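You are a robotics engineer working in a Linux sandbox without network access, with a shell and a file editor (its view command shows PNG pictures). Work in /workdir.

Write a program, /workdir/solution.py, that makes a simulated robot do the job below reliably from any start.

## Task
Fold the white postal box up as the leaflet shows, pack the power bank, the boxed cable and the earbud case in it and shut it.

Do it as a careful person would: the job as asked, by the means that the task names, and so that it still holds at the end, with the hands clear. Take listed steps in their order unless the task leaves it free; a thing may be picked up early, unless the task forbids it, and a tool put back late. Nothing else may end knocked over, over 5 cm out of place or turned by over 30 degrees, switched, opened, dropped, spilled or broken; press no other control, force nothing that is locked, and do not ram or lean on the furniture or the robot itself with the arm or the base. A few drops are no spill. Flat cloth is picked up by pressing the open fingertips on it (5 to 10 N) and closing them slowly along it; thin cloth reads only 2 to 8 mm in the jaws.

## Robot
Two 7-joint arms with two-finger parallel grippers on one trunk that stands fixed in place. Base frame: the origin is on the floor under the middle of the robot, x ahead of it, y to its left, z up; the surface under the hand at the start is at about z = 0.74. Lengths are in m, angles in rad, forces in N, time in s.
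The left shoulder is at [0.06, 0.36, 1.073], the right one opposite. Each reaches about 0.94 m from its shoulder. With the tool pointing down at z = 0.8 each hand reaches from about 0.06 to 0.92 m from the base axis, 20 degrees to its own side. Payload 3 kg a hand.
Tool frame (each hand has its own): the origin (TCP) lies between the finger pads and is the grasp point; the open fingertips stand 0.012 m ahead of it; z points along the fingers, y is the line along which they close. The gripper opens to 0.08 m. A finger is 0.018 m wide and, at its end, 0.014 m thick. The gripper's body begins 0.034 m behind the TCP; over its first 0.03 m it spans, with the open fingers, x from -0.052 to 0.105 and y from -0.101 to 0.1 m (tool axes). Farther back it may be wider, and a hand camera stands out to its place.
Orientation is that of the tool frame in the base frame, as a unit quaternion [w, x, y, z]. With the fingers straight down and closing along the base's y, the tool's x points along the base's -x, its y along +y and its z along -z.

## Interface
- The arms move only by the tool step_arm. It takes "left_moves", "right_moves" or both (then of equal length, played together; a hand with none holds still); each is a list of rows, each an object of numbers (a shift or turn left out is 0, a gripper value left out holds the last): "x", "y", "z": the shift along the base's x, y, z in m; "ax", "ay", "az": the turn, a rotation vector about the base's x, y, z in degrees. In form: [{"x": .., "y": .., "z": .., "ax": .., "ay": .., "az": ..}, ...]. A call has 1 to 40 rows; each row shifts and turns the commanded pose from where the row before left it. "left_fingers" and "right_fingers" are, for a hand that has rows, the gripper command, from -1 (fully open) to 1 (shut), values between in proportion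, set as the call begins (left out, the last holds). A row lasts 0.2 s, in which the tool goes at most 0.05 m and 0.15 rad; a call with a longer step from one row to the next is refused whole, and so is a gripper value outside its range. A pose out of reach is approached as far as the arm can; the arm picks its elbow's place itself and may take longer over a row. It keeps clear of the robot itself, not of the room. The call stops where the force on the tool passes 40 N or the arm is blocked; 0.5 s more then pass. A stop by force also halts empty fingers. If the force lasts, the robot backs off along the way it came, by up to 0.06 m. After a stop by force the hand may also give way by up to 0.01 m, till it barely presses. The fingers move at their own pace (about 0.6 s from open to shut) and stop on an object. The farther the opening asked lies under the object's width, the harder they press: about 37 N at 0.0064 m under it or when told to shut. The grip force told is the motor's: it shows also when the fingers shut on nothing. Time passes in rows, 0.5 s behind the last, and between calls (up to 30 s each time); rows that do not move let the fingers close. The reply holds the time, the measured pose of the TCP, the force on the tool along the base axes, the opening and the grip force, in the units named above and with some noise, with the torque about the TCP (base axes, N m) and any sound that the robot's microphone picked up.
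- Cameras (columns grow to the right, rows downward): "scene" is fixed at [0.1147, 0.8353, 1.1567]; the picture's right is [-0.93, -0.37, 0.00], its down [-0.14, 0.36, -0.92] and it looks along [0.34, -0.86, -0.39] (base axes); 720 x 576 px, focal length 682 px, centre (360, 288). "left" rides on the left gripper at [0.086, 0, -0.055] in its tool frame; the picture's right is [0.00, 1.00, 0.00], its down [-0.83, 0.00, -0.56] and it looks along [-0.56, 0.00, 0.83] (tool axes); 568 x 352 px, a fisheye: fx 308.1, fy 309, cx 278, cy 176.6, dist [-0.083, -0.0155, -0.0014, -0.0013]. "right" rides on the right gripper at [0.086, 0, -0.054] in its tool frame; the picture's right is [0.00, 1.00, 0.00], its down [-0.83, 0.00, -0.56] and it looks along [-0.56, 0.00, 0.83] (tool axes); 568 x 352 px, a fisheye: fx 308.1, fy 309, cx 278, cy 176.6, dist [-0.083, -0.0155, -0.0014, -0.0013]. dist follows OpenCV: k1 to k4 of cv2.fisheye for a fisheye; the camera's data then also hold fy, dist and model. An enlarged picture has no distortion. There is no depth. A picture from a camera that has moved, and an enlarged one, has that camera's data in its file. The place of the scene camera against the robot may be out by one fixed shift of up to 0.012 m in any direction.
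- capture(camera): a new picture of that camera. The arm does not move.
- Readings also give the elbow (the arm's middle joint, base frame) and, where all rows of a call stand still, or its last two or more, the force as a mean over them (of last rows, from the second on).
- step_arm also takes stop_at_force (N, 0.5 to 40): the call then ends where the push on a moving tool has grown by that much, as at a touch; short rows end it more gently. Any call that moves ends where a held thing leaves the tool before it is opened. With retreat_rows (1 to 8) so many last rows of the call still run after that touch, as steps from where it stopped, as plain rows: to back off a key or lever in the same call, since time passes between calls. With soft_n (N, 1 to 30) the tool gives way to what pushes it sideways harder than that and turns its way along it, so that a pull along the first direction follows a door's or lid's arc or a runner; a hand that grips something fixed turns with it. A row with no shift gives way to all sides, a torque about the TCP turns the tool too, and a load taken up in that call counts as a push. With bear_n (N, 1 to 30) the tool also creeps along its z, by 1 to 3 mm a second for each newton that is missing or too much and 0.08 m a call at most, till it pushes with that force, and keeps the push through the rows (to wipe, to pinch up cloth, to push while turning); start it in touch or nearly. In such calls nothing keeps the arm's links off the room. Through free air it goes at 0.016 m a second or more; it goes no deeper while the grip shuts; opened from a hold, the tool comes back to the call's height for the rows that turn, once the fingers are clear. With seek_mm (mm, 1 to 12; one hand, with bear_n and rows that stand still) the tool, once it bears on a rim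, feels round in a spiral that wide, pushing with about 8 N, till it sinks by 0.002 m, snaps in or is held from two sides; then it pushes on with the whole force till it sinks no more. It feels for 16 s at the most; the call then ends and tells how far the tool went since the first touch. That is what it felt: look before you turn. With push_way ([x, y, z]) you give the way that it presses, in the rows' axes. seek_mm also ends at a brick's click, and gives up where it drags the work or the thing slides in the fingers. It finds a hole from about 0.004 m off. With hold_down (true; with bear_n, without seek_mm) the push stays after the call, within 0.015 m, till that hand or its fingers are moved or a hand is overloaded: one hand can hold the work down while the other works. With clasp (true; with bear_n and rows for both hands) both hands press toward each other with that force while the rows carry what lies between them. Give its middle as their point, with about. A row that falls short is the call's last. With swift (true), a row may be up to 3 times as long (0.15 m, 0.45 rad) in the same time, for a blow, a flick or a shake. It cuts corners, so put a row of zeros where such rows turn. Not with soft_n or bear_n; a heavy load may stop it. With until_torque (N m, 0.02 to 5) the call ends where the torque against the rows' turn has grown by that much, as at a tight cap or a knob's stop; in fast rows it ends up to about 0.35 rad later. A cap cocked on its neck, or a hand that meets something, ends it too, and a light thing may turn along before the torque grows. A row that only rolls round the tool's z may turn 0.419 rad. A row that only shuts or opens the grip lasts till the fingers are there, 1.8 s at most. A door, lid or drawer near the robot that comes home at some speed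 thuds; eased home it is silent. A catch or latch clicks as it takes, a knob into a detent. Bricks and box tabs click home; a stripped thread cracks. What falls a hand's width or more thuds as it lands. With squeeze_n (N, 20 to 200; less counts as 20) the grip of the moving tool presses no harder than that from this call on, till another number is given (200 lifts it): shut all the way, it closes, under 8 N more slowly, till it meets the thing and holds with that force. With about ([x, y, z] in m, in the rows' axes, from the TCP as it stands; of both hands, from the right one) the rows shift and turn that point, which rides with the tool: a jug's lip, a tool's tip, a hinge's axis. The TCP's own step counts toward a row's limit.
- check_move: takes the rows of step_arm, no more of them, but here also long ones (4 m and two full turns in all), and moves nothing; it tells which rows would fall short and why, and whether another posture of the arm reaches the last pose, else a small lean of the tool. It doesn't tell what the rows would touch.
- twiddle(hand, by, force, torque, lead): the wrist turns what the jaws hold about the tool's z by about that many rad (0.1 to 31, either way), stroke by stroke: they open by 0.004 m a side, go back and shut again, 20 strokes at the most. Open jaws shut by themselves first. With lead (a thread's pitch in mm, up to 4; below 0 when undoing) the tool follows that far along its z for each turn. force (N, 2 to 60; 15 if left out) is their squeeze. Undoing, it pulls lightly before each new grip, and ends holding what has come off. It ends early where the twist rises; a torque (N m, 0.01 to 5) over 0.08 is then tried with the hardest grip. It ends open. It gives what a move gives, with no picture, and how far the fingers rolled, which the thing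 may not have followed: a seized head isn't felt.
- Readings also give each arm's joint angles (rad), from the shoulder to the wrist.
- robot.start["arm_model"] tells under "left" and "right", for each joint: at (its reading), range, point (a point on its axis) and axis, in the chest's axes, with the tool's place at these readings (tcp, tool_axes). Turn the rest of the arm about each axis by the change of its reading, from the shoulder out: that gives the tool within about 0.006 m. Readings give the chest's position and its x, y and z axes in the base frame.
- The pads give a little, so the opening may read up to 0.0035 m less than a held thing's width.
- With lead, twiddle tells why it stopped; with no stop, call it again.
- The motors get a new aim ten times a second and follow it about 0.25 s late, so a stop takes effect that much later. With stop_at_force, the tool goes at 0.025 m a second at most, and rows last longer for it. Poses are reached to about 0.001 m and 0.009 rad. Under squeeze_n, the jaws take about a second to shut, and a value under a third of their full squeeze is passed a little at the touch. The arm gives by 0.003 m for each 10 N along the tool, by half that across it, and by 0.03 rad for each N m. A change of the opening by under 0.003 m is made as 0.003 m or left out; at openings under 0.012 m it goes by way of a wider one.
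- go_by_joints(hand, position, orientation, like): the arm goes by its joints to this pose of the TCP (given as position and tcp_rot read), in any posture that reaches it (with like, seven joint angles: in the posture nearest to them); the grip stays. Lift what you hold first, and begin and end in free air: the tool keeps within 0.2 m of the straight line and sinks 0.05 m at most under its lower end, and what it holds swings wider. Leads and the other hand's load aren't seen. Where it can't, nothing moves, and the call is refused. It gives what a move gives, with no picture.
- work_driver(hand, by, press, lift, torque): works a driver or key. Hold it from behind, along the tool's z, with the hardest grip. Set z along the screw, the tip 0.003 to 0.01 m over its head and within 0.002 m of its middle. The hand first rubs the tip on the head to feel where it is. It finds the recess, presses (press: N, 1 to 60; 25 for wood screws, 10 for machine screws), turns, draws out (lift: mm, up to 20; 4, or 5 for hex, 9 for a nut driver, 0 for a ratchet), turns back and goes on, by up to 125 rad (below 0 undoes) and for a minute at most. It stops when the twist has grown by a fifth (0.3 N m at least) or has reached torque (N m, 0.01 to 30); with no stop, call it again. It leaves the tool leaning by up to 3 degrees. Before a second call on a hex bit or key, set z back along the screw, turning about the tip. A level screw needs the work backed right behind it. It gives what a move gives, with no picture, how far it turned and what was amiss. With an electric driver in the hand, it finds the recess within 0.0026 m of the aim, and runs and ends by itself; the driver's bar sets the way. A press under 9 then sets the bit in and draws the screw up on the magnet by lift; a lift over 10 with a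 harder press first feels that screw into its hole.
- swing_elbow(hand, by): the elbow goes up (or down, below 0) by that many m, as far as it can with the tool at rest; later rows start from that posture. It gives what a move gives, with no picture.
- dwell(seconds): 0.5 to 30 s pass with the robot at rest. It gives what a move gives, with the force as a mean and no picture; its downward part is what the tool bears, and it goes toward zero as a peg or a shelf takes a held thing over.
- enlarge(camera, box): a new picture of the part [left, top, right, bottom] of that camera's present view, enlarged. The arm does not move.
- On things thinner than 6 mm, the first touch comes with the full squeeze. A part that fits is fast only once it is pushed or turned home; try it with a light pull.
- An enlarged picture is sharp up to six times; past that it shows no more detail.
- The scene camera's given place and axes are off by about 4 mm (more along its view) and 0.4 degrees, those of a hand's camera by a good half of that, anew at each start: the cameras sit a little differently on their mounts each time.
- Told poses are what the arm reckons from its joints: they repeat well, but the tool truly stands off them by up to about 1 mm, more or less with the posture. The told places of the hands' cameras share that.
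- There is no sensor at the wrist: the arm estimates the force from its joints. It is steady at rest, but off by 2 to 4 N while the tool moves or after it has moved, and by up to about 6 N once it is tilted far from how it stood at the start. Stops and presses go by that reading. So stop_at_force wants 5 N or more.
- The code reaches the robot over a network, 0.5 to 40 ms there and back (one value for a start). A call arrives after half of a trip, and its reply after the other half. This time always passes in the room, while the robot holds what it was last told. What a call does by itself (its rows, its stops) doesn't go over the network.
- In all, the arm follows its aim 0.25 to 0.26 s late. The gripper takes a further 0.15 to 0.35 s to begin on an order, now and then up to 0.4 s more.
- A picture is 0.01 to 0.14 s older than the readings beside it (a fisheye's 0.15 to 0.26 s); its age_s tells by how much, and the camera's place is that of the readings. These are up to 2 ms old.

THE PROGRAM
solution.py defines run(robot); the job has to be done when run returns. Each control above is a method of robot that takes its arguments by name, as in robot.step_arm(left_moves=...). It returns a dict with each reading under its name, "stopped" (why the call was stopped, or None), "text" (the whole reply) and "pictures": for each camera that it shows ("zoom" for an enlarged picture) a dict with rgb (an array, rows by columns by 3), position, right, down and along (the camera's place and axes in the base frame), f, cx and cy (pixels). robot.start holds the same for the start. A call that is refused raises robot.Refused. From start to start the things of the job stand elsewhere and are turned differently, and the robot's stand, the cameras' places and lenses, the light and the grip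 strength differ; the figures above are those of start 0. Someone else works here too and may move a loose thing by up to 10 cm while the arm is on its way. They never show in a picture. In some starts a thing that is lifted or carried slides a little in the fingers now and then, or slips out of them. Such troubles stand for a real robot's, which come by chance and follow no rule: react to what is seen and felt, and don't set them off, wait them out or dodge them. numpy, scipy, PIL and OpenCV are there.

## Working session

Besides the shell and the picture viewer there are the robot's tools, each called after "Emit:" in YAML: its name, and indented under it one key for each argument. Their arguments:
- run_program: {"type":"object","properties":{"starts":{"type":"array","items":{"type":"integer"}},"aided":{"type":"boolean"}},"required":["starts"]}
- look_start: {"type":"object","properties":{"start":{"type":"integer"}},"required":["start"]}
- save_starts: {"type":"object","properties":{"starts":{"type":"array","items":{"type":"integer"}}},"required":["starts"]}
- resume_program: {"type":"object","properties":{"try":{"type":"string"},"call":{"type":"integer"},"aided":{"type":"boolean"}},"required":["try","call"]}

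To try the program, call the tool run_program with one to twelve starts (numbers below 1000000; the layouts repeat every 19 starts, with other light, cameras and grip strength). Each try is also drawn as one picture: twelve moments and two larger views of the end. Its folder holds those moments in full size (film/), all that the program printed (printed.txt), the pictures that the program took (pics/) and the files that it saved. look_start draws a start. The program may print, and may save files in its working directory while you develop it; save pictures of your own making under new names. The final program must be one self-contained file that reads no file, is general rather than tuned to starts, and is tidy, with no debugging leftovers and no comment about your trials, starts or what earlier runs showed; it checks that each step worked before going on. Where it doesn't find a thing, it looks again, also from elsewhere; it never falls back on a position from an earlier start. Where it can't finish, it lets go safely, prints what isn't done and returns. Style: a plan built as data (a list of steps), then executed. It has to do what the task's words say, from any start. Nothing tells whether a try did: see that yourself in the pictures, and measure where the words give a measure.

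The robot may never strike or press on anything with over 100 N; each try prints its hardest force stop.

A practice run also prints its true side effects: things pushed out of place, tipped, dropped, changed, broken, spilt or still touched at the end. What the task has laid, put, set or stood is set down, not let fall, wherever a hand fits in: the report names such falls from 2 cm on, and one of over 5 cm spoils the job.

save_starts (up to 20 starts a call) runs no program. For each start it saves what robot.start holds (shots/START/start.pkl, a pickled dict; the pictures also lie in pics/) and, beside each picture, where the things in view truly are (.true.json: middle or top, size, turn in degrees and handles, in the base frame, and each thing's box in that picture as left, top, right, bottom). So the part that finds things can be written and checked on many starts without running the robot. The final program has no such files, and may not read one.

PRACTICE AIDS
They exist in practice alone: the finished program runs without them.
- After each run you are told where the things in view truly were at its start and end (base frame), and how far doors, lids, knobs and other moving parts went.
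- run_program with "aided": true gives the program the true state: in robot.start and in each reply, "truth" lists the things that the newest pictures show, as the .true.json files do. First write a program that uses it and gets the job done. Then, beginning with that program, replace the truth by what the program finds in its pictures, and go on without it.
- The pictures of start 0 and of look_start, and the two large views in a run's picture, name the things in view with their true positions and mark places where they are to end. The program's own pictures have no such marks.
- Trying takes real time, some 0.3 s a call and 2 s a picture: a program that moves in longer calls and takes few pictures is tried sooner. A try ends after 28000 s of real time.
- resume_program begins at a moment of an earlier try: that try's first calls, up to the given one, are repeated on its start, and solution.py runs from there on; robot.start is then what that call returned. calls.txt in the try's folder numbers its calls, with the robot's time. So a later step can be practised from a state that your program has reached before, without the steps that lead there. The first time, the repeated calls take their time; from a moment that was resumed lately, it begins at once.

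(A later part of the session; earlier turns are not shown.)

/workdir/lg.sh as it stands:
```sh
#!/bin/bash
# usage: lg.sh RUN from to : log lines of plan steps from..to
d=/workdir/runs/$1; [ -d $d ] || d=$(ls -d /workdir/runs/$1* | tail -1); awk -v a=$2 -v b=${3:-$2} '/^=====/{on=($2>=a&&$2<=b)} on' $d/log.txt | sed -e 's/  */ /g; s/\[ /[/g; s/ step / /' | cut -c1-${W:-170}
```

```bash
cd /workdir && for s in 3 10 13 16 18; do echo "--- $s"; awk '/===== 13/{p=1} p{print; n++} n>11{exit}' runs/138_start$s/log.txt | cut -c1-200; done; diff dev/fold_v12.py dev/fold.py | head -150
```

```text
--- 3
--- 10
--- 13
--- 16
===== 13 roll the inner wall in call 289
290 t459 step *L [-0.1 46.3 13.7] F[ 1 -1 -1] o80   e34 j0.8 e42 j0.9
291 t460 step *L [-0.2 61.7 13.8] F[ 2 -2  1] o80   e35 j0.8 e42 j0.9
292 t461 step *L [-0.2 62.  14. ] F[ 2 -1  1] o80   e35 j0.8 e42 j0.9
293 t462 step *L [-0.2 62.1  3.5] F[-3  4 15] o80   e35 j0.8 e42 j0.9
294 t464 step *L [-0.1 62.   3.5] F[-1  1 20] o80   e35 j0.8 e42 j0.9
295 t464 step *L [-0.1 62.   3.5] F[ 2  0 21] o80   e35 j0.8 e42 j0.9
296 t465 step *L [-0.1 62.   3.4] F[ 1  0 23] o80   e35 j0.8 e42 j0.9
297 t469 step L [-0.1 62.   3.4] F[-1  0 26] o80 *W [   1.3 -194.4   81.7] F[ 0 -2  3] o42 d[ 1.3 -1.3 -0.5]   e35 j0.8 e50 j0.6
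298 t470 step L [-0.1 62.   3.4] F[-1  0 26] o80 *W [   1.9 -171.6   24.8] F[1 1 1] o42 d[ 1.9 -0.8 -0.2]   e35 j0.8 e49 j0.5
299 t475 step L [-0.1 62.2  3.6] F[ 1  1 26] o80 *W [  1.7 -96.5  56.8] F[ 2 -3  0] o42 d[ 1.7 -1.3 -0.4]   e35 j0.8 e46 j0.4
300 t476 step L [-0.1 62.3  3.6] F[ 1  1 26] o80 *W [  2.2 -82.9  51. ] F[-1 -7  2] o41   e35 j0.8 e45 j0.4
--- 18
8,9c8,9
< PUSH = 15                       # the force in N against a flap's edge that lifts it by friction
< HOLD = 26                       # and the force that holds the box down meanwhile
---
> PUSHES = (15, 13, 11)           # the forces in N against a flap's edge that are tried to lift it by friction
> HOLD = 26                       # the force that holds the box down meanwhile
22,27c22,27
< # What a stretch of work needs, in the box's axes: the rectangles that have to
< # be free of items, and the outermost points that each wrist is taken to.
< Work = namedtuple("Work", "room lid_wrist front_wrist")
< ON_FRONT = Work([(-195, 195, -250, 375), (-90, 90, -315, 0)], [(0, 55)], [(-150, -150), (157, -88)])
< ON_BACK = Work([(-195, 195, -130, 375)], [], [(157, 88), (104, 156)])
< ON_LID = Work(ON_BACK.room, [(-65, 372), (106, 317), (49, 21)], [(49, 21), (0, 102)])
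---
> # What a stretch of work needs, in the box's axes: the rectangles that have to be free of items,
> # how far toward the robot it needs the table, and the outermost points that each wrist is taken to.
> Work = namedtuple("Work", "room bed lid_wrist front_wrist")
> ON_FRONT = Work([(-195, 195, -250, 375), (-90, 90, -315, 0)], -168, [(0, 55)], [(-150, -150), (167, -88)])
> ON_BACK = Work([(-195, 195, -130, 375)], -125, [], [(165, 88), (110, 156)])
> ON_LID = Work(ON_BACK.room, -168, [(-65, 372), (106, 317), (49, 21)], [(49, 21), (0, 102)])
113a114,117
>     def wait(self, seconds):
>         """Gives a crease time to take its set, more of it at each attempt."""
>         self.arms.wait(min(seconds * (1 + self.attempt), 30))
> 
235,236c239,241
<         found = find_box(self.state, pictures, self.state["yaw"] + steps(-45, 45, 3), self.table)
<         self.believe(max(self.state, found, key=lambda state: likeness(state, pictures)), pictures)
---
>         found = find_box(self.state, pictures, self.state["yaw"] + steps(-45, 45, 3), self.table, 0.16)
>         guesses = [measured(guess, pictures, self.unsure, PLACE) for guess in (self.state, found)]
>         self.believe(max(guesses, key=lambda state: likeness(state, pictures)), pictures)
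272c277
<         state = fitted(find_box(self.state, pictures, range(-178, 180, 3), True), pictures, PLACE)
---
>         state = fitted(find_box(self.state, pictures, range(-178, 180, 3), True, np.inf), pictures, PLACE)
301c306,307
<         """The state with the box dragged that share of the way to its target."""
---
>         """The state with the box dragged that share of the way to its target. One hand pressed on it
>         hardly turns it, so while loose walls stand in the way of the other a small turn is left as it is."""
302a309,310
>         if self.height("floor") >= 30 and not self.state["wall top"]:
>             spin -= np.clip(spin, -6, 6)
309c317
<         return np.abs((placed(self.target).local(self.box.world(ends)) - ends) * (1, 0.5, 0)).max()
---
>         return np.abs((placed(self.on_the_way(1)).local(self.box.world(ends)) - ends) * (1, 0.5, 0)).max()
315c323
<             cramped = patch([rectangle(box, -168, 202, -195, 320)]) & ~self.table
---
>             cramped = patch([rectangle(box, work.bed, 202, -195, 320)]) & ~self.table
346,349c354,367
<     def drag(self):
<         """Drags the box to its target with fingertips pressed on it. Once walls stand in the way one hand has to do.
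<         The wrists go ahead of the fingertips, which would otherwise dig in."""
<         grips, ways = {self.box.lid_hand: ((0, 205), -90)}, {}
---
>     def take_by_wall(self):
>         """Takes the finished front wall between the jaws. Returns the hand's pose for any state of the box."""
>         hand = self.box.front_hand
>         self.withdraw(self.box.lid_hand)
>         self.go(hand, [self.box.pose((0, -73.2, z), 0) for z in (130, 60)], jaws={hand: 36})
>         self.go(hand, [self.box.pose((0, -73.2, 25), 0)], pace=10)
>         self.insist(hand, self.arms.aim[hand], jaws={hand: 0}, squeeze_n=20, rest=6)
>         require(self.arms.opening(hand) > 5, "the front wall isn't in the jaws")
>         return {hand: lambda box: box.pose((0, -73.2, 26), 0)}
> 
>     def take_by_pressing(self):
>         """Presses fingertips on the card; once walls stand in the way one hand has to do. The wrists go
>         ahead of the fingertips, which would otherwise dig in. Returns each hand's pose for any state of the box."""
>         spots, grips = {self.box.lid_hand: ((0, 205), -90)}, {}
351c369
<             grips[self.box.front_hand] = (0, -50), 90
---
>             spots[self.box.front_hand] = (0, -50), 90
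354,355c372,373
<         for hand, (spot, yaw) in grips.items():
<             lean = 0, 8 * np.sign(self.box.local(placed(self.target).world((*spot, 0)))[1] - spot[1])
---
>         for hand, (spot, yaw) in spots.items():
>             lean = 0, 8 * np.sign(self.box.local(placed(self.on_the_way(1)).world((*spot, 0)))[1] - spot[1])
357,360c375,389
<             way = [placed(self.on_the_way(share)).pose((*spot, 0), yaw, lean) for share in steps(0, 1, min(2 / self.astray(), 0.5))]
<             ways[hand] = [(place + self.arms.aim[hand][0] - way[0][0], rot) for place, rot in way]
<         self.arms.move(ways, bear_n=9)
<         self.arms.move({hand: [self.raised(self.arms.aim[hand], SAFE)] for hand in grips}, pace=20, rest=1)
---
>             point = self.box.local(self.arms.aim[hand][0] + self.arms.aim[hand][1][:, 2] * TIP / 1000)
>             grips[hand] = partial(Frame.pose, point=point, yaw=yaw, lean=lean)
>         return grips
> 
>     def drag(self):
>         """Slides the box toward its target, and looks how far it has come."""
>         by_wall = self.state["wall top"] > 0
>         grips = self.take_by_wall() if by_wall else self.take_by_pressing()
>         states = [self.on_the_way(share) for share in steps(0, 1, min(2 / self.astray(), 0.5))]
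>         with suppress(Failed):
>             self.arms.move({hand: [grip(placed(state)) for state in states] for hand, grip in grips.items()}, **({} if by_wall else {"bear_n": 9}))
>         self.state = min(states, key=lambda state: sum(np.linalg.norm(grip(placed(state))[0] - self.arms.aim[hand][0]) for hand, grip in grips.items()))
>         if by_wall:
>             self.insist(self.box.front_hand, self.arms.aim[self.box.front_hand], jaws={self.box.front_hand: 36}, squeeze_n=200)
>         self.arms.move({hand: [self.raised(self.arms.aim[hand], 60)] for hand in grips}, pace=20, rest=1)
363d391
<         self.state = self.on_the_way(1)
370c398
<         for limit in (tolerance, 7, tolerance, tolerance):
---
>         for limit in (tolerance, 7, tolerance, tolerance, tolerance):
374c402
<         require(self.astray() < tolerance + 5, "the box doesn't follow the fingers")
---
>         require(self.astray() < tolerance + 5 + 10 * self.attempt, "the box doesn't follow the fingers")
379c407
<         """Takes the hand up and to its own side, clear of the leaflet."""
---
>         """Takes the hand up and to its own side, clear of the box and the leaflet."""
382c410,411
<         self.go(hand, [(np.array([max(self.target["x"], 0.43), 0.33 * OWN_SIDE[hand], place[2]]), rot)])
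---
>         y = OWN_SIDE[hand] * max(0.33, OWN_SIDE[hand] * self.state["y"] + 0.25)
>         self.go(hand, [(np.array([max(self.target["x"], 0.43), y, place[2]]), rot)])
491c520
<     def meet_edge(self, hand, flap, length):
---
>     def meet_edge(self, hand, flap, length, push):
504c533
<             lack = PUSH - felt @ flap.outward
---
>             lack = push - felt @ flap.outward
510c539
<     def lift_flap(self, hand, flap, edges):
---
>     def lift_flap(self, hand, flap, edges, push):
512,513c541,542
<         length, give, path = edges[0][0], 0.45 * PUSH, []
<         inset = self.meet_edge(hand, flap, length)
---
>         length, give, path = edges[0][0], 0.45 * push, []
>         inset = self.meet_edge(hand, flap, length, push)
515c544
<             deep, lead = give + min(slope / 6, 6), min(slope / 4, 4)
---
>             deep, lead = give + push * min(slope / 95, 0.4), min(slope / 4, 4)
523c552
<         for stroke in range(3):
---
>         for push in PUSHES:
526c555
<                 yield strokeawk: fatal: cannot open file `runs/138_start3/log.txt' for reading: No such file or directory
awk: fatal: cannot open file `runs/138_start10/log.txt' for reading: No such file or directory
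awk: fatal: cannot open file `runs/138_start13/log.txt' for reading: No such file or directory
awk: fatal: cannot open file `runs/138_start18/log.txt' for reading: No such file or directory
```

```bash
cd /workdir && ls runs | tail -30; for s in 9 17 47 55 31 38; do echo "--- $s"; awk '/===== 13/{p=1} p{print}' runs/142_start$s/log.txt | sed -e 's/  */ /g; s/\[ /[/g; s/ step / /' | sed -n 10,20p | cut -c1-190; done; echo; awk '/===== 13/{p=1} p{print}' runs/138_start16/log.txt | sed -e 's/  */ /g; s/\[ /[/g; s/ step / /' | sed -n 10,30p | cut -c1-190
```

```text
128_start3
128_start9
129_start13
129_start15
130_start13
131_start13
132_start13
133_start13
134_start13
135_start13
136_start13
137_start13
138_start16
138_start17
138_start37
138_start41
138_start47
138_start48
138_start51
139_start47
140_start47
141_start37
141_start41
141_start47
142_start17
142_start31
142_start38
142_start47
142_start55
142_start9
--- 9
334 t588 L [-0.6 62.6 3.6] F[-2 3 25] o80 *W [-2. -96.2 57.3] F[1 -7 0] o42 e58 j1.2 e42 j-0.4
335 t589 L [-0.5 62.9 3.5] F[-3 6 26] o80 *W [-1.7 -82.1 50.7] F[1 -12 2] o41 e58 j1.2 e41 j-0.4
336 t590 L [-0.5 62.9 3.2] F[-3 6 26] o80 *W [-1.2 -76. 45.9] F[0 -10 3] o41 e58 j1.2 e40 j-0.4
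337 t592 L [-0.5 62.9 3.3] F[-2 5 25] o80 *W [-1. -63.7 43.7] F[1 -7 6] o42 e58 j1.2 e39 j-0.4
338 t593 L [-0.5 62.9 3.2] F[-2 5 25] o80 *W [-1.8 -72.7 48.3] F[2 1 8] o34 e58 j1.2 e40 j-0.4
339 t595 L [-0.5 62.8 3.2] F[-2 4 24] o80 *W [-1.6 -71.1 44.9] F[-2 -3 25] o33 e58 j1.2 e38 j-0.4
340 t596 L [0. 64.3 3.6] F[-3 6 10] o80 *W [-0.9 -69.7 47.8] F[1 2 11] o32 row 3 (right hand): the force on the tool passed its limit at 47 e58 j1.2 e37 j-0.4
 PRINT the arm stopped: stopped in row 3 (right hand): the force on the tool passed its limit at 47 N (the readings are from after the stop); the commanded pose is now the measured one
341 t598 L [-0.2 63.4 3.6] F[-1 2 7] o80 *W [-0.8 -70.6 49.5] F[1 -2 1] o80 d[0. -1. 1.6] e58 j1.2 e37 j-0.4
342 t599 L [0. 63.2 3.5] F[0 2 6] o80 *W [-0.9 -71.1 78.3] F[1 0 -1] o80 d[-0.1 -1.3 -3.4] e58 j1.2 e36 j-0.2
343 t600 *W [0. -111. 79.] F[2 1 0] o80 d[-0.3 -1.2 -2.7] e58 j1.2 e39 j-0.2
--- 17
329 t530 *W [0.4 -95.2 56.4] F[-1 -2 -1] o42 L [0.8 62.1 3.8] F[-2 4 24] o80 e51 j0.3 e37 j0.8
330 t532 *W [0.9 -82.1 50.1] F[0 -11 1] o41 L [0.9 62.1 3.7] F[-2 4 24] o80 e51 j0.3 e37 j0.8
331 t533 *W [0.9 -76.1 45.3] F[-2 -11 3] o41 L [0.9 62.2 3.5] F[-2 4 24] o80 e50 j0.2 e37 j0.8
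332 t534 *W [1.4 -63. 43.3] F[-2 -5 6] o42 L [0.8 62.2 3.5] F[-3 5 25] o80 e49 j0.2 e37 j0.8
333 t536 *W [1. -71.7 48.1] F[1 2 8] o35 L [0.8 62.2 3.5] F[-1 4 23] o80 e50 j0.2 e37 j0.7
334 t537 *W [0.9 -68.9 41.4] F[-2 3 18] o33 L [0.8 62.2 3.5] F[-2 3 24] o80 e48 j0.2 e37 j0.7
335 t538 *W [2.9 -68.4 44.1] F[2 -2 5] o32 row 3 (left hand): the force on the tool passed its limit at 42 e46 j0.2 e37 j0.8
 PRINT the arm stopped: stopped in row 3 (left hand): the force on the tool passed its limit at 42 N (the readings are from after the stop); the commanded pose is now the measured one
336 t540 *W [3.1 -68.6 44.6] F[1 -1 1] o80 e46 j0.3 e37 j0.7
337 t542 *W [2. -69. 78.2] F[-1 0 0] o80 d[-0.8 -0.5 -3.2] e46 j0.3 e37 j0.7
338 t542 *W [2.3 -108.5 78.3] F[1 0 -1] o80 d[-0.6 -0. -3.1] e48 j0.3 e37 j0.7
--- 47
321 t579 L [0.3 61.6 3.8] F[1 1 26] o80 *W [-1.3 -94.9 57. ] F[0 -4 0] o41 e58 j1.2 e42 j-0.4
322 t580 L [0.3 61.8 3.8] F[1 1 25] o80 *W [-1.3 -80.8 50.9] F[-1 -8 2] o41 e58 j1.2 e41 j-0.4
323 t582 L [0.3 61.8 3.5] F[1 1 25] o80 *W [-1.3 -74.6 46.2] F[0 -10 6] o41 e58 j1.2 e41 j-0.5
324 t583 L [0.4 61.8 3.5] F[1 1 25] o80 *W [-1.2 -61.9 43.4] F[1 -4 6] o42 e58 j1.2 e40 j-0.5
325 t584 L [0.4 61.8 3.5] F[1 0 25] o80 *W [-1.4 -71.1 48.4] F[1 2 11] o35 e58 j1.2 e40 j-0.4
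326 t586 L [0.3 61.8 3.5] F[1 0 25] o80 *W [-1.2 -69.1 39.1] F[1 1 11] o33 e58 j1.2 e38 j-0.4
327 t587 L [0.3 61.8 3.5] F[2 -1 25] o80 *W [-1.3 -67.6 37.2] F[-1 -8 27] o32 e58 j1.2 e33 j-0.3
328 t592 *L [0.3 189.9 80. ] F[1 0 1] o80 W [-1. -66.7 36.5] F[-1 -6 24] o32 e44 j0.3 e33 j-0.3
329 t592 *W [-0.7 -65. 38.8] F[1 0 6] o30 row 3 (right hand): the force on the tool passed its limit at 49 e44 j0.3 e31 j-0.3
 PRINT the arm stopped: stopped in row 3 (right hand): the force on the tool passed its limit at 49 N (the readings are from after the stop); the commanded pose is now the measured one
330 t594 *L [0.6 189.9 79.8] F[1 -1 0] o80 e44 j0.3 e31 j-0.3
--- 55
310 t506 *W [0.4 -171.3 24.7] F[-1 2 -1] o42 L [-0. 61.5 2.8] F[2 0 23] o80 e56 j0.3 e36 j0.7
311 t511 *W [0.3 -96.2 56.4] F[-2 -1 -1] o42 L [-0. 61.7 3. ] F[2 1 24] o80 e52 j0.3 e36 j0.7
312 t513 *W [0.5 -80.6 50.2] F[-2 -5 1] o41 L [0.1 61.8 3. ] F[2 1 24] o80 e51 j0.3 e36 j0.7
313 t514 *W [0.6 -76. 45.4] F[-1 -9 2] o41 L [0.1 61.9 2.8] F[2 2 24] o80 e51 j0.2 e36 j0.7
314 t515 *W [1.9 -65.6 44.1] F[0 -8 6] o41 L [-0. 62.1 2.9] F[1 2 24] o80 e50 j0.2 e36 j0.7
315 t517 *W [1.1 -73.3 48. ] F[1 0 7] o35 L [-0.2 62.1 2.8] F[1 2 24] o80 e51 j0.2 e36 j0.7
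316 t518 *W [1.3 -69.7 44. ] F[-2 3 22] o32 L [-0.2 62.1 2.9] F[2 1 23] o80 e49 j0.2 e36 j0.7
317 t519 *W [3.2 -67. 46. ] F[1 1 8] o31 row 3 (left hand): the force on the tool passed its limit at 42 e47 j0.3 e36 j0.7
 PRINT the arm stopped: stopped in row 3 (left hand): the force on the tool passed its limit at 42 N (the readings are from after the stop); the commanded pose is now the measured one
318 t522 *W [3.8 -67.8 48.3] F[1 -1 1] o80 d[0.6 -0.9 2.2] e47 j0.3 e36 j0.7
319 t523 *W [2.5 -67.8 78.6] F[1 1 0] o80 d[-0.7 -0.6 -2.7] e47 j0.3 e36 j0.7
--- 31
266 t456 L [-0.5 63. 3.5] F[-1 -1 26] o80 *W [1.5 -96.4 57.9] F[2 -3 1] o41 d[1.4 -1.3 0.7] e57 j1.2 e56 j0.4
267 t457 L [-0.4 63.1 3.3] F[0 0 25] o80 *W [1.7 -81.5 51. ] F[1 -7 1] o41 e57 j1.2 e55 j0.5
268 t458 L [-0.4 63. 3.3] F[-1 0 24] o80 *W [2.2 -76.4 45.7] F[2 -9 4] o41 e57 j1.2 e55 j0.5
269 t460 L [-0.4 63.1 3.3] F[0 0 24] o80 *W [2.2 -65.1 44.1] F[3 -8 6] o41 e57 j1.2 e54 j0.5
270 t461 L [-0.4 63.1 3.3] F[0 0 24] o80 *W [1.2 -73.1 49.5] F[3 2 8] o36 e57 j1.2 e55 j0.5
271 t463 L [-0.4 63.1 3.3] F[0 0 24] o80 *W [1.7 -70.8 46.1] F[4 0 26] o35 e57 j1.2 e54 j0.5
272 t464 *W [2.1 -68.9 49.4] F[2 -1 5] o45 row 3 (right hand): the force on the tool passed its limit at 45 e57 j1.2 e53 j0.5
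 PRINT the arm stopped: stopped in row 3 (right hand): the force on the tool passed its limit at 45 N (the readings are from after the stop); the commanded pose is now the measured one
273 t466 *W [1.7 -69.2 49.8] F[3 -3 0] o80 e57 j1.2 e53 j0.5
274 t467 *W [2.2 -70. 78.7] F[1 1 0] o80 d[0.1 -0.9 -2.9] e57 j1.2 e54 j0.6
275 t468 *W [1.8 -109.9 79.1] F[1 1 0] o80 d[-0. -0.9 -2.5] e57 j1.2 e57 j0.5
--- 38
288 t489 L [0.5 62.7 3.5] F[-1 2 25] o80 *W [-1.4 -96.2 56.9] F[3 -2 0] o41 d[-1.4 -1. -0.3] e49 j0.9 e17 j0.8
289 t491 L [0.6 62.8 3.4] F[-1 2 25] o80 *W [-1.2 -81.3 50.4] F[4 -3 2] o41 d[-1.2 -2.1 0.4] e49 j0.9 e16 j0.8
290 t492 L [0.7 62.9 3.3] F[-1 2 25] o80 *W [-1.2 -76. 45.9] F[1 -8 3] o41 e49 j0.9 e15 j0.8
291 t493 L [0.7 63.3 3.4] F[-1 3 23] o80 *W [-0.6 -67.6 43.7] F[2 -11 6] o41 e49 j0.9 e15 j0.8
292 t495 L [0.7 63.3 3.4] F[-1 3 25] o80 *W [-0.7 -73.3 47.8] F[4 2 6] o35 e49 j0.9 e16 j0.8
293 t497 L [0.7 63.2 3.4] F[0 2 25] o80 *W [-0.4 -69.3 42.9] F[2 6 22] o34 e49 j0.9 e15 j0.8
294 t498 *W [1.1 -67.7 46.3] F[1 0 7] o31 row 3 (right hand): the force on the tool passed its limit at 45 e49 j0.9 e15 j0.8
 PRINT the arm stopped: stopped in row 3 (right hand): the force on the tool passed its limit at 45 N (the readings are from after the stop); the commanded pose is now the measured one
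295 t500 *W [1.4 -68.4 46.7] F[3 -2 3] o80 e49 j0.9 e15 j0.8
296 t501 *W [0.4 -68.4 77.6] F[1 -1 -3] o80 d[-0.8 -0.6 -3.8] e49 j0.9 e17 j0.7
297 t502 *W [1.5 -108.2 77.6] F[3 2 -1] o80 d[-1. -0.4 -3.8] e49 j0.9 e19 j0.7

298 t470 L [-0.1 62. 3.4] F[-1 0 26] o80 *W [1.9 -171.6 24.8] F[1 1 1] o42 d[1.9 -0.8 -0.2] e35 j0.8 e49 j0.5
299 t475 L [-0.1 62.2 3.6] F[1 1 26] o80 *W [1.7 -96.5 56.8] F[2 -3 0] o42 d[1.7 -1.3 -0.4] e35 j0.8 e46 j0.4
300 t476 L [-0.1 62.3 3.6] F[1 1 26] o80 *W [2.2 -82.9 51. ] F[-1 -7 2] o41 e35 j0.8 e45 j0.4
301 t477 L [-0.2 63.1 3.5] F[0 3 25] o80 *W [3.3 -77.8 46.7] F[-1 -11 4] o41 e35 j0.8 e45 j0.4
302 t479 L [-0.2 63.1 3.5] F[0 3 25] o80 *W [3.2 -63.9 43.7] F[0 -5 4] o42 e35 j0.8 e44 j0.4
303 t480 L [-0.2 63.1 3.5] F[1 2 25] o80 *W [2.8 -72.9 47.9] F[1 1 6] o35 e35 j0.8 e44 j0.4
304 t482 L [-0.2 63.1 3.5] F[0 3 25] o80 *W [2.7 -72. 38.4] F[2 0 8] o32 e35 j0.8 e43 j0.4
305 t483 L [-0.2 63. 3.5] F[1 2 26] o80 *W [2.9 -68.6 36.6] F[-2 -5 20] o32 e35 j0.8 e40 j0.4
306 t486 *L [-0.9 189.6 80.4] F[1 -2 -1] o80 W [2.9 -68.1 36.2] F[-2 -4 20] o32 e44 j0.8 e40 j0.4
307 t487 *W [5.4 -63.7 40.2] F[0 -1 5] o30 row 6 (right hand): the force on the tool passed its limit at 45 e44 j0.8 e34 j0.5
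 PRINT the arm stopped: stopped in row 6 (right hand): the force on the tool passed its limit at 45 N (the readings are from after the stop); the commanded pose is now the measured one
308 t488 *L [-0.6 189.6 80.1] F[1 0 0] o80 e44 j0.8 e34 j0.5
309 t489 *L [1.5 229.3 80.1] F[1 -2 0] o80 d[0. -1.5 0.4] e46 j0.7 e34 j0.5
310 t490 *W [5. -65.3 38.6] F[1 -1 2] o80 d[0.1 0.4 -1.5] e46 j0.7 e34 j0.4
311 t491 *W [4.9 -66.1 78.4] F[1 -1 1] o80 d[-0. -0.4 -1.9] e46 j0.7 e34 j0.5
312 t492 *W [2.5 -106.1 78.7] F[0 0 1] o80 d[-0.3 -0.5 -1.6] e46 j0.7 e36 j0.5
313 t493 *L [13.7 323.1 170.8] F[1 -2 0] o80 d[0. -1.4 0.8] e49 j0.9 e36 j0.5
314 t494 go_b *L [14. 325.2 169.7] F[1 0 0] o80 e48 j0.9 e36 j0.5
315 t495 *W [-10.9 -137.1 167.8] F[1 0 1] o80 d[-0.1 -0.6 -2.5] e48 j0.9 e36 j0.7
316 t498 go_b *W [-10.8 -139.3 169.8] F[1 0 0] o80 e48 j0.9 e31 j0.7
317 t499 *L [13. 325.2 351.2] F[1 0 -1] o80 d[-1. 0.1 1.2] *W [-11.4 -139.6 350.4] F[2 1 1] o80 e45 j1.2 e33 j1.2
```

```bash
cd /workdir && for r in 138_start37 138_start41 138_start48 138_start51 137_start13 128_start3; do echo "--- $r"; grep -h "fside=" runs/$r/printed.txt | cut -c1-200 | tail -1; awk '/===== 13/{p=1} p{print}' runs/$r/log.txt | sed -e 's/  */ /g; s/\[ /[/g; s/ step / /' | grep '\*W' | sed -n 3,11p | sed -e 's/L \[[^]]*\] F\[[^]]*\] o80//; s/ e[0-9][0-9] j.*//' | cut -c1-150; done; ls runs/142_start31 runs/142_start31/film runs/142_start31/pics | head -60
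```

```text
--- 138_start37
fside=31/27 nside=-2/0 nside=-1/0 nside=0/0 nside=-1/? nside=-0/0 nside=-1/0 nside=1/0 nside=-1/0 nside=0/0 nside=-1/0 nside=0/0 nside=0/1 nside=1/1 nside=34/24 fside=90/90 nside=92/93 ffear=86/? nfea
690 t970 *W [-0.2 -96.5 57.8] F[0 -2 -1] o42 
691 t972 *W [-0. -82.4 51.5] F[-2 -8 4] o41 
692 t973 *W [0.8 -77.6 47.5] F[0 -8 6] o41 
693 t974 *W [0.5 -64.2 44.1] F[0 -4 7] o42 
694 t976 *W [0.1 -73.2 48.4] F[1 2 8] o34 
695 t977 *W [0.2 -71.4 38.5] F[-1 1 9] o32 
696 t978 *W [1.3 -67.9 35. ] F[-4 -2 18] o32 
698 t983 *W [0.2 -62.3 22.1] F[1 2 5] o29
699 t985 *W [0.8 -63.6 16. ] F[1 -3 6] o30
--- 138_start41
fside=32/26 nside=4/5 nside=38/30 fside=89/90 nside=93/93 ffear=88/? nfear=92/? iwall=18/9 fwall=29/37 iwall=40/10 fbear=90/89 nbear=90/92 fwing=26/27 fwing=92/93 nwing=18/17 nwing=92/93 lflap=27/27 l
285 t468  *W [0.9 -95.1 57.4] F[2 -3 2] o41
286 t470  *W [1.6 -82.2 52.3] F[-2 -8 4] o41
287 t471  *W [2.5 -77.1 47.7] F[2 -9 6] o41
288 t472  *W [2.3 -63.7 45.2] F[3 -5 7] o41
289 t474  *W [2.1 -72.1 49. ] F[4 0 9] o35
290 t475  *W [2.4 -70. 39.7] F[3 0 7] o31
291 t476  *W [2.4 -66.6 35.3] F[-2 -3 14] o31
293 t481 *W [2.7 -62.2 24.1] F[-1 -2 8] o29
294 t483 *W [2.9 -62.2 17.4] F[-1 -2 8] o29
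--- 138_start48
fside=29/26 nside=1/0 nside=4/2 nside=21/22 fside=91/91 nside=92/92 ffear=86/? nfear=90/? iwall=13/9 fwall=40/38 iwall=7/11 fbear=88/? nbear=90/89 fwing=28/27 fwing=89/92 nwing=19/17 nwing=92/92 lflap
349 t541 *W [-0.1 -96.6 57.8] F[-1 -2 0] o42 d[-0.1 -1.5 0.6] 
350 t543 *W [0.7 -83.9 51.8] F[-1 -11 4] o41 
351 t544 *W [1.3 -76.7 47.6] F[1 -6 4] o42 
352 t545 *W [0.8 -63.4 44.2] F[1 -2 4] o42 
353 t547 *W [0.3 -73.5 48.1] F[1 2 6] o35 
354 t548 *W [0.5 -70.7 38.9] F[0 1 6] o32 
355 t549 *W [0.5 -67.4 32.1] F[0 2 11] o32 
357 t554 *W [1. -64.2 23.2] F[1 -1 6] o29
358 t556 *W [0.6 -63.4 14.9] F[2 0 4] o29 d[0.6 0.3 1.4]
--- 138_start51
fside=29/26 nside=13/12 fside=90/91 nside=92/92 ffear=88/? nfear=89/? iwall=17/9 fwall=27/38 iwall=39/10 fbear=88/? nbear=92/? fwing=25/26 fwing=92/93 nwing=17/15 nwing=92/92 lflap=21/22 lflap=64/65
257 t437 *W [0.8 -95.5 58.8] F[-3 -4 2] o42 d[0.8 -0.3 1.6] L [0.2 62.1 3.6] F[-2 0 24] o79
258 t438 *W [1.1 -82.2 52.9] F[-1 -11 7] o41 L [0.3 62.3 3.8] F[-2 0 24] o79
259 t440 *W [1.5 -76.2 47.9] F[-1 -9 6] o41 L [0.5 64. 3.4] F[-5 5 24] o79
260 t441 *W [1. -63.3 44.8] F[-1 -5 7] o42 L [0.5 64. 3.4] F[-4 5 24] o79
261 t442 *W [1.2 -72.5 49.5] F[-2 0 8] o34 L [0.6 63.9 3.4] F[-4 5 24] o79
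262 t444 *W [1.3 -71. 39.5] F[-1 2 8] o32 L [0.6 63.9 3.4] F[-4 5 24] o79
263 t445 *W [1.3 -67. 34.7] F[-3 -3 16] o32 L [0.7 63.8 3.4] F[-3 3 23] o79
265 t450 *W [0.7 -63.4 22.4] F[0 2 4] o27 d[0.7 1. 2.4]
266 t452 *W [1.3 -63.3 16.9] F[1 -1 5] o29
--- 137_start13
--- 128_start3
fside=34/27 nside=-1/0 nside=-1/0 nside=-2/0 nside=1/1 nside=-0/2 nside=40/25 fside=92/91 nside=92/92 ffear=-27/? ffear=-25/? ffear=-26/? ffear=-25/?
runs/142_start31:
calls.txt
film
film.png
log.txt
pics
printed.txt
rec.pkl
solution.py
st0.pkl
st1.pkl
st10.pkl
st11.pkl
st12.pkl
st13.pkl
st2.pkl
st3.pkl
st4.pkl
st5.pkl
st6.pkl
st7.pkl
st8.pkl
st9.pkl

runs/142_start31/film:
00_0s.png
01_54s.png
02_93s.png
03_133s.png
04_200s.png
05_299s.png
06_393s.png
07_464s.png
08_580s.png
09_671s.png
10_749s.png
11_842s.png

runs/142_start31/pics:
000_left.json
000_left.png
000_right.json
000_right.png
000_scene.json
000_scene.png
003_left.json
003_left.png
004_right.json
004_right.png
006_left.json
006_left.png
007_right.json
007_right.png
013_left.json
013_left.png
014_right.json
014_right.png
015_scene.json
015_scene.png
022_left.json
```

```bash
cd /workdir && W=150 ./lg.sh 142_start17 27 | sed -e 's/ e[0-9][0-9] j.*//' | head -64; echo; W=150 ./lg.sh 142_start38 32 | sed -e 's/ e[0-9][0-9] j.*//' | tail -26
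```

```text
===== 27 lift the lid's flap call 512
513 t876 *W [-12.5 171.1 79.5] F[1 -1 1] o70
514 t878 *W [-11.8 171. 14.2] F[0 0 0] o70
515 t879 *W [-12.1 171.6 5.9] F[-2 -5 16] o70
516 t880 *W [-12.1 171.6 6. ] F[-1 -4 19] o70
517 t881 *W [-12.1 171.6 6. ] F[0 -2 22] o70
518 t882 *W [-12.1 171.6 6. ] F[-1 -1 23] o70
 LOOK (519, 'right') [0.2 1.2 -0.4] | x 0.5628 y 0.0520 yaw 180.63
 AGREE [251.9 23049. 98. ]
521 t886 W [-9.8 171. 6. ] F[-2 -1 24] o70 *L [12.2 338. 155.3] F[-1 0 0] o80 d[-0.4 -1.5 0.9]
522 t887 W [-9.8 171. 6. ] F[-1 -1 23] o70 *L [12.2 276.4 85.2] F[-1 0 0] o60 d[-0.4 -1.2 0.8]
523 t888 W [-9.8 171. 6. ] F[-2 -1 23] o70 *L [12.5 275.9 13. ] F[1 2 1] o60
524 t890 W [-9.8 171. 6. ] F[-1 -1 23] o70 *L [12.3 275.2 5.4] F[-1 2 7] o60
525 t890 W [-9.8 171. 5.9] F[-1 -1 24] o70 *L [11.9 275.1 5.6] F[0 1 1] o60
526 t892 W [-9.8 171. 6. ] F[-1 -1 23] o70 *L [12.8 270.2 5.5] F[-1 4 1] o60
527 t892 W [-9.8 171. 6. ] F[-1 -1 23] o70 *L [13.1 269.6 5.3] F[-2 10 3] o60
528 t893 W [-9.6 170.2 5.6] F[0 -4 25] o70 *L [13.5 268.7 5.3] F[-2 12 4] o61
529 t894 W [-9.5 169.8 5.6] F[0 -4 25] o70 *L [13.7 268.2 5.3] F[-2 15 4] o61
530 t899 W [-9.2 169.3 6. ] F[-2 -5 26] o70 *L [13.8 240. 28.5] F[3 2 -1] o60 d[1.3 -1. 1.6]
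531 t901 W [-9.3 169.3 5.9] F[-2 -5 26] o70 *L [12.6 276.6 28. ] F[0 -1 0] o60 d[-0. -1. 1.2]
532 t902 W [-9.3 169.3 5.9] F[-1 -4 25] o70 *L [12.5 276.3 82.1] F[-1 1 -2] o60 d[-0.1 -1.3 1.2]
533 t903 W [-9.3 169.3 5.9] F[-1 -5 26] o70 *L [12.5 338.6 82.4] F[-1 -1 -1] o60 d[-0.1 -0.9 1.5]
534 t907 W [-9.3 169.3 5.9] F[-1 -5 26] o70 *L [-0.4 328.8 171.1] F[1 0 1] o80 d[-0.4 -1.1 1.1]
 LOOK (535, 'right') [-0.6 0.7 -0.3] lflap=1/1 | x 0.5617 y 0.0539 yaw 181.04
 AGREE [251.7 21987. 98. ]
537 t908 *W [-11.5 167.9 14. ] F[2 -2 -1] o70
538 t909 *W [-11.8 170.7 12.9] F[0 -4 -1] o70
539 t910 *W [-11.8 170.8 13.1] F[0 -3 0] o70
540 t911 *W [-11.5 170.8 5.8] F[-1 -8 16] o70
541 t912 *W [-11.5 170.8 5.9] F[0 -6 20] o70
542 t913 *W [-11.5 170.8 5.8] F[-2 -6 23] o70
 LOOK (543, 'right') [0. 0.8 -0.4] | x 0.5619 y 0.0542 yaw 180.90
 AGREE [251.9 22311. 109. ]
545 t916 W [-11.3 171.1 5.8] F[-2 -6 24] o70 *L [12.8 337.4 154.8] F[-1 1 1] o80 d[0.2 -2.1 0.4]
546 t918 W [-11.3 171.2 5.8] F[-2 -7 23] o70 *L [12.8 276.4 85.1] F[-1 1 0] o60
547 t919 W [-11.3 171.2 5.8] F[-2 -6 23] o70 *L [12.7 275.1 13.2] F[0 0 0] o60 d[0.1 -1.5 0.8]
548 t921 W [-11.3 171.2 5.8] F[-1 -6 23] o70 *L [13.2 274.4 5.4] F[-3 1 6] o60
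549 t921 W [-11.3 171.2 5.8] F[-2 -6 23] o70 *L [12.8 274.3 5.6] F[-1 0 1] o60 d[0.2 -1.3 1.2]
550 t922 W [-11.3 171.2 5.8] F[-2 -6 23] o70 *L [13. 270.5 5.2] F[1 6 2] o60
551 t923 W [-11.3 171.2 5.8] F[-2 -7 23] o70 *L [13. 270.1 5.2] F[0 11 3] o60
552 t924 W [-11.3 171. 5.8] F[-2 -7 23] o70 *L [13.3 269.6 5.2] F[-2 14 4] o60
553 t929 W [-11.1 170.1 5.8] F[-1 -8 24] o70 *L [13.1 243.8 28.8] F[-1 2 -2] o60
554 t931 W [-11.1 170.1 5.8] F[-1 -8 25] o70 *L [13.2 277. 27.3] F[-1 -1 -1] o60
555 t932 W [-11.1 170.1 5.8] F[-1 -8 24] o70 *L [13. 277.3 81.2] F[-1 0 -2] o60
556 t933 W [-11.1 170.1 5.8] F[-1 -8 25] o70 *L [13.2 338.2 81.4] F[1 0 -1] o60
557 t937 W [-11.1 170.2 5.8] F[-1 -7 24] o70 *L [0.6 329.2 170.2] F[-1 1 0] o80
 LOOK (558, 'right') [-1.3 0.4 -0.2] lflap=-1/0 | x 0.5601 y 0.0553 yaw 181.45
 AGREE [240.5 22429. 79. ]
560 t938 *W [-11.9 169.2 13.8] F[0 -1 0] o70
561 t939 *W [-11.8 170.5 13.3] F[1 -2 -1] o70
562 t940 *W [-11.8 170.6 13.3] F[1 -2 -1] o70
563 t942 *W [-11.7 171.8 5.8] F[-4 -9 20] o70
564 t942 *W [-11.6 171.7 5.9] F[2 -2 19] o70
565 t943 *W [-11.6 171.8 5.9] F[1 -4 23] o70
 LOOK (566, 'right') [-0.1 0.9 -0.4] | x 0.5614 y 0.0547 yaw 181.16
 AGREE [242.1 22739. 100. ]
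568 t947 W [-12. 171.2 5.9] F[1 -4 24] o70 *L [13. 340. 154.3] F[-1 0 0] o80
569 t948 W [-12. 171.2 5.9] F[0 -4 24] o70 *L [12.7 277.4 84.4] F[1 0 0] o60
570 t949 W [-12. 171.2 5.9] F[1 -3 23] o70 *L [13. 276.2 11.6] F[0 -1 0] o60
571 t951 W [-12. 171.2 5.9] F[1 -4 23] o70 *L [13.1 276.7 5.4] F[-4 3 9] o60
572 t951 W [-12. 171.2 5.9] F[1 -4 23] o70 *L [13.6 276.3 5.4] F[-2 1 4] o60 d[1. 0.7 1. ]
573 t952 W [-12. 171.2 5.9] F[1 -3 23] o70 *L [13.3 271.2 5.4] F[0 3 2] o60 d[0.6 1.1 1. ]
574 t953 W [-12. 171.2 5.9] F[1 -4 24] o70 *L [13.6 270. 5.4] F[-2 7 2] o60
575 t954 W [-12. 171.2 5.9] F[1 -3 23] o70 *L [13.7 269.8 5.4] F[-3 11 6] o60

656 t1156 dwel W [0.2 -77.8 45.1] F[1 0 17] o80
657 t1160 *L [-0.1 238.1 116.7] F[0 2 -1] o2 d[-0.3 0.3 1.5] W [0.4 -78.2 45. ] F[0 -3 16] o80
658 t1161 *L [-0.4 237.6 116.2] F[0 0 -2] o40 W [0.4 -78.1 45. ] F[0 -2 16] o80
659 t1162 *L [-0.1 233.9 156.7] F[0 0 -2] o40 d[-0.1 0. 1.5] W [0.3 -78.1 45. ] F[0 -2 17] o80
660 t1165 *L [-0.4 226. 83.3] F[-1 -1 -1] o80 W [0.3 -78.1 44.9] F[0 -2 17] o80
661 t1173 *L [-0.4 -10.7 183.9] F[-1 2 -1] o80 W [0.3 -78. 44.9] F[1 -1 15] o80
662 t1179 *L [-0. 52.6 71. ] F[1 4 -1] o80 W [0.3 -78. 44.9] F[1 -1 15] o80
663 t1181 *W [-1.1 -125.4 56.1] F[2 3 0] o80
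664 t1183 *L [-0.1 42.7 56.2] F[-1 2 -1] o80 d[-0.2 0.1 2.4]
665 t1185 *W [-0.4 -116.1 63. ] F[2 0 0] o80
666 t1189 *W [-0.2 -69.4 52.8] F[2 -3 -3] o80
667 t1190 *L [0.1 40.6 48.1] F[0 4 3] o80 *W [-0.2 -75.1 53. ] F[1 -5 -1] o80
668 t1192 *W [-1.1 -97.4 57. ] F[3 1 0] o80
669 t1192 *W [-0.2 -112.9 68.7] F[2 0 0] o80
670 t1194 *L [-0.3 37.5 42.7] F[0 1 1] o80 d[-0.4 -1. 2.4]
671 t1205 dwel
672 t1209 *L [-0.6 38.1 231.5] F[-1 0 -3] o80 d[-0.7 -0.4 1.3]
673 t1211 *W [-0.1 -134.3 170.3] F[1 0 0] o80
 PRINT look 674 [-2.2 20.1 -0.2] bwall=105/87 lid=71/89
 LOOK (674, 'right') [-2.2 20.1 -0.2] bwall=105/87 lid=71/89 | x 0.4205 y 0.0049 yaw -2.54
 AGREE [350. 26286. 610.]
676 t1216 *L [24.7 324.3 171.1] F[-1 0 -2] o80
677 t1219 go_b *L [25.1 326.8 169.9] F[-1 0 -2] o80
678 t1220 *W [45.7 -137.4 170.8] F[-1 0 0] o80
679 t1221 go_b *W [45.5 -137.8 170.5] F[0 -1 0] o80
 PRINT END call 679 t=1221
```

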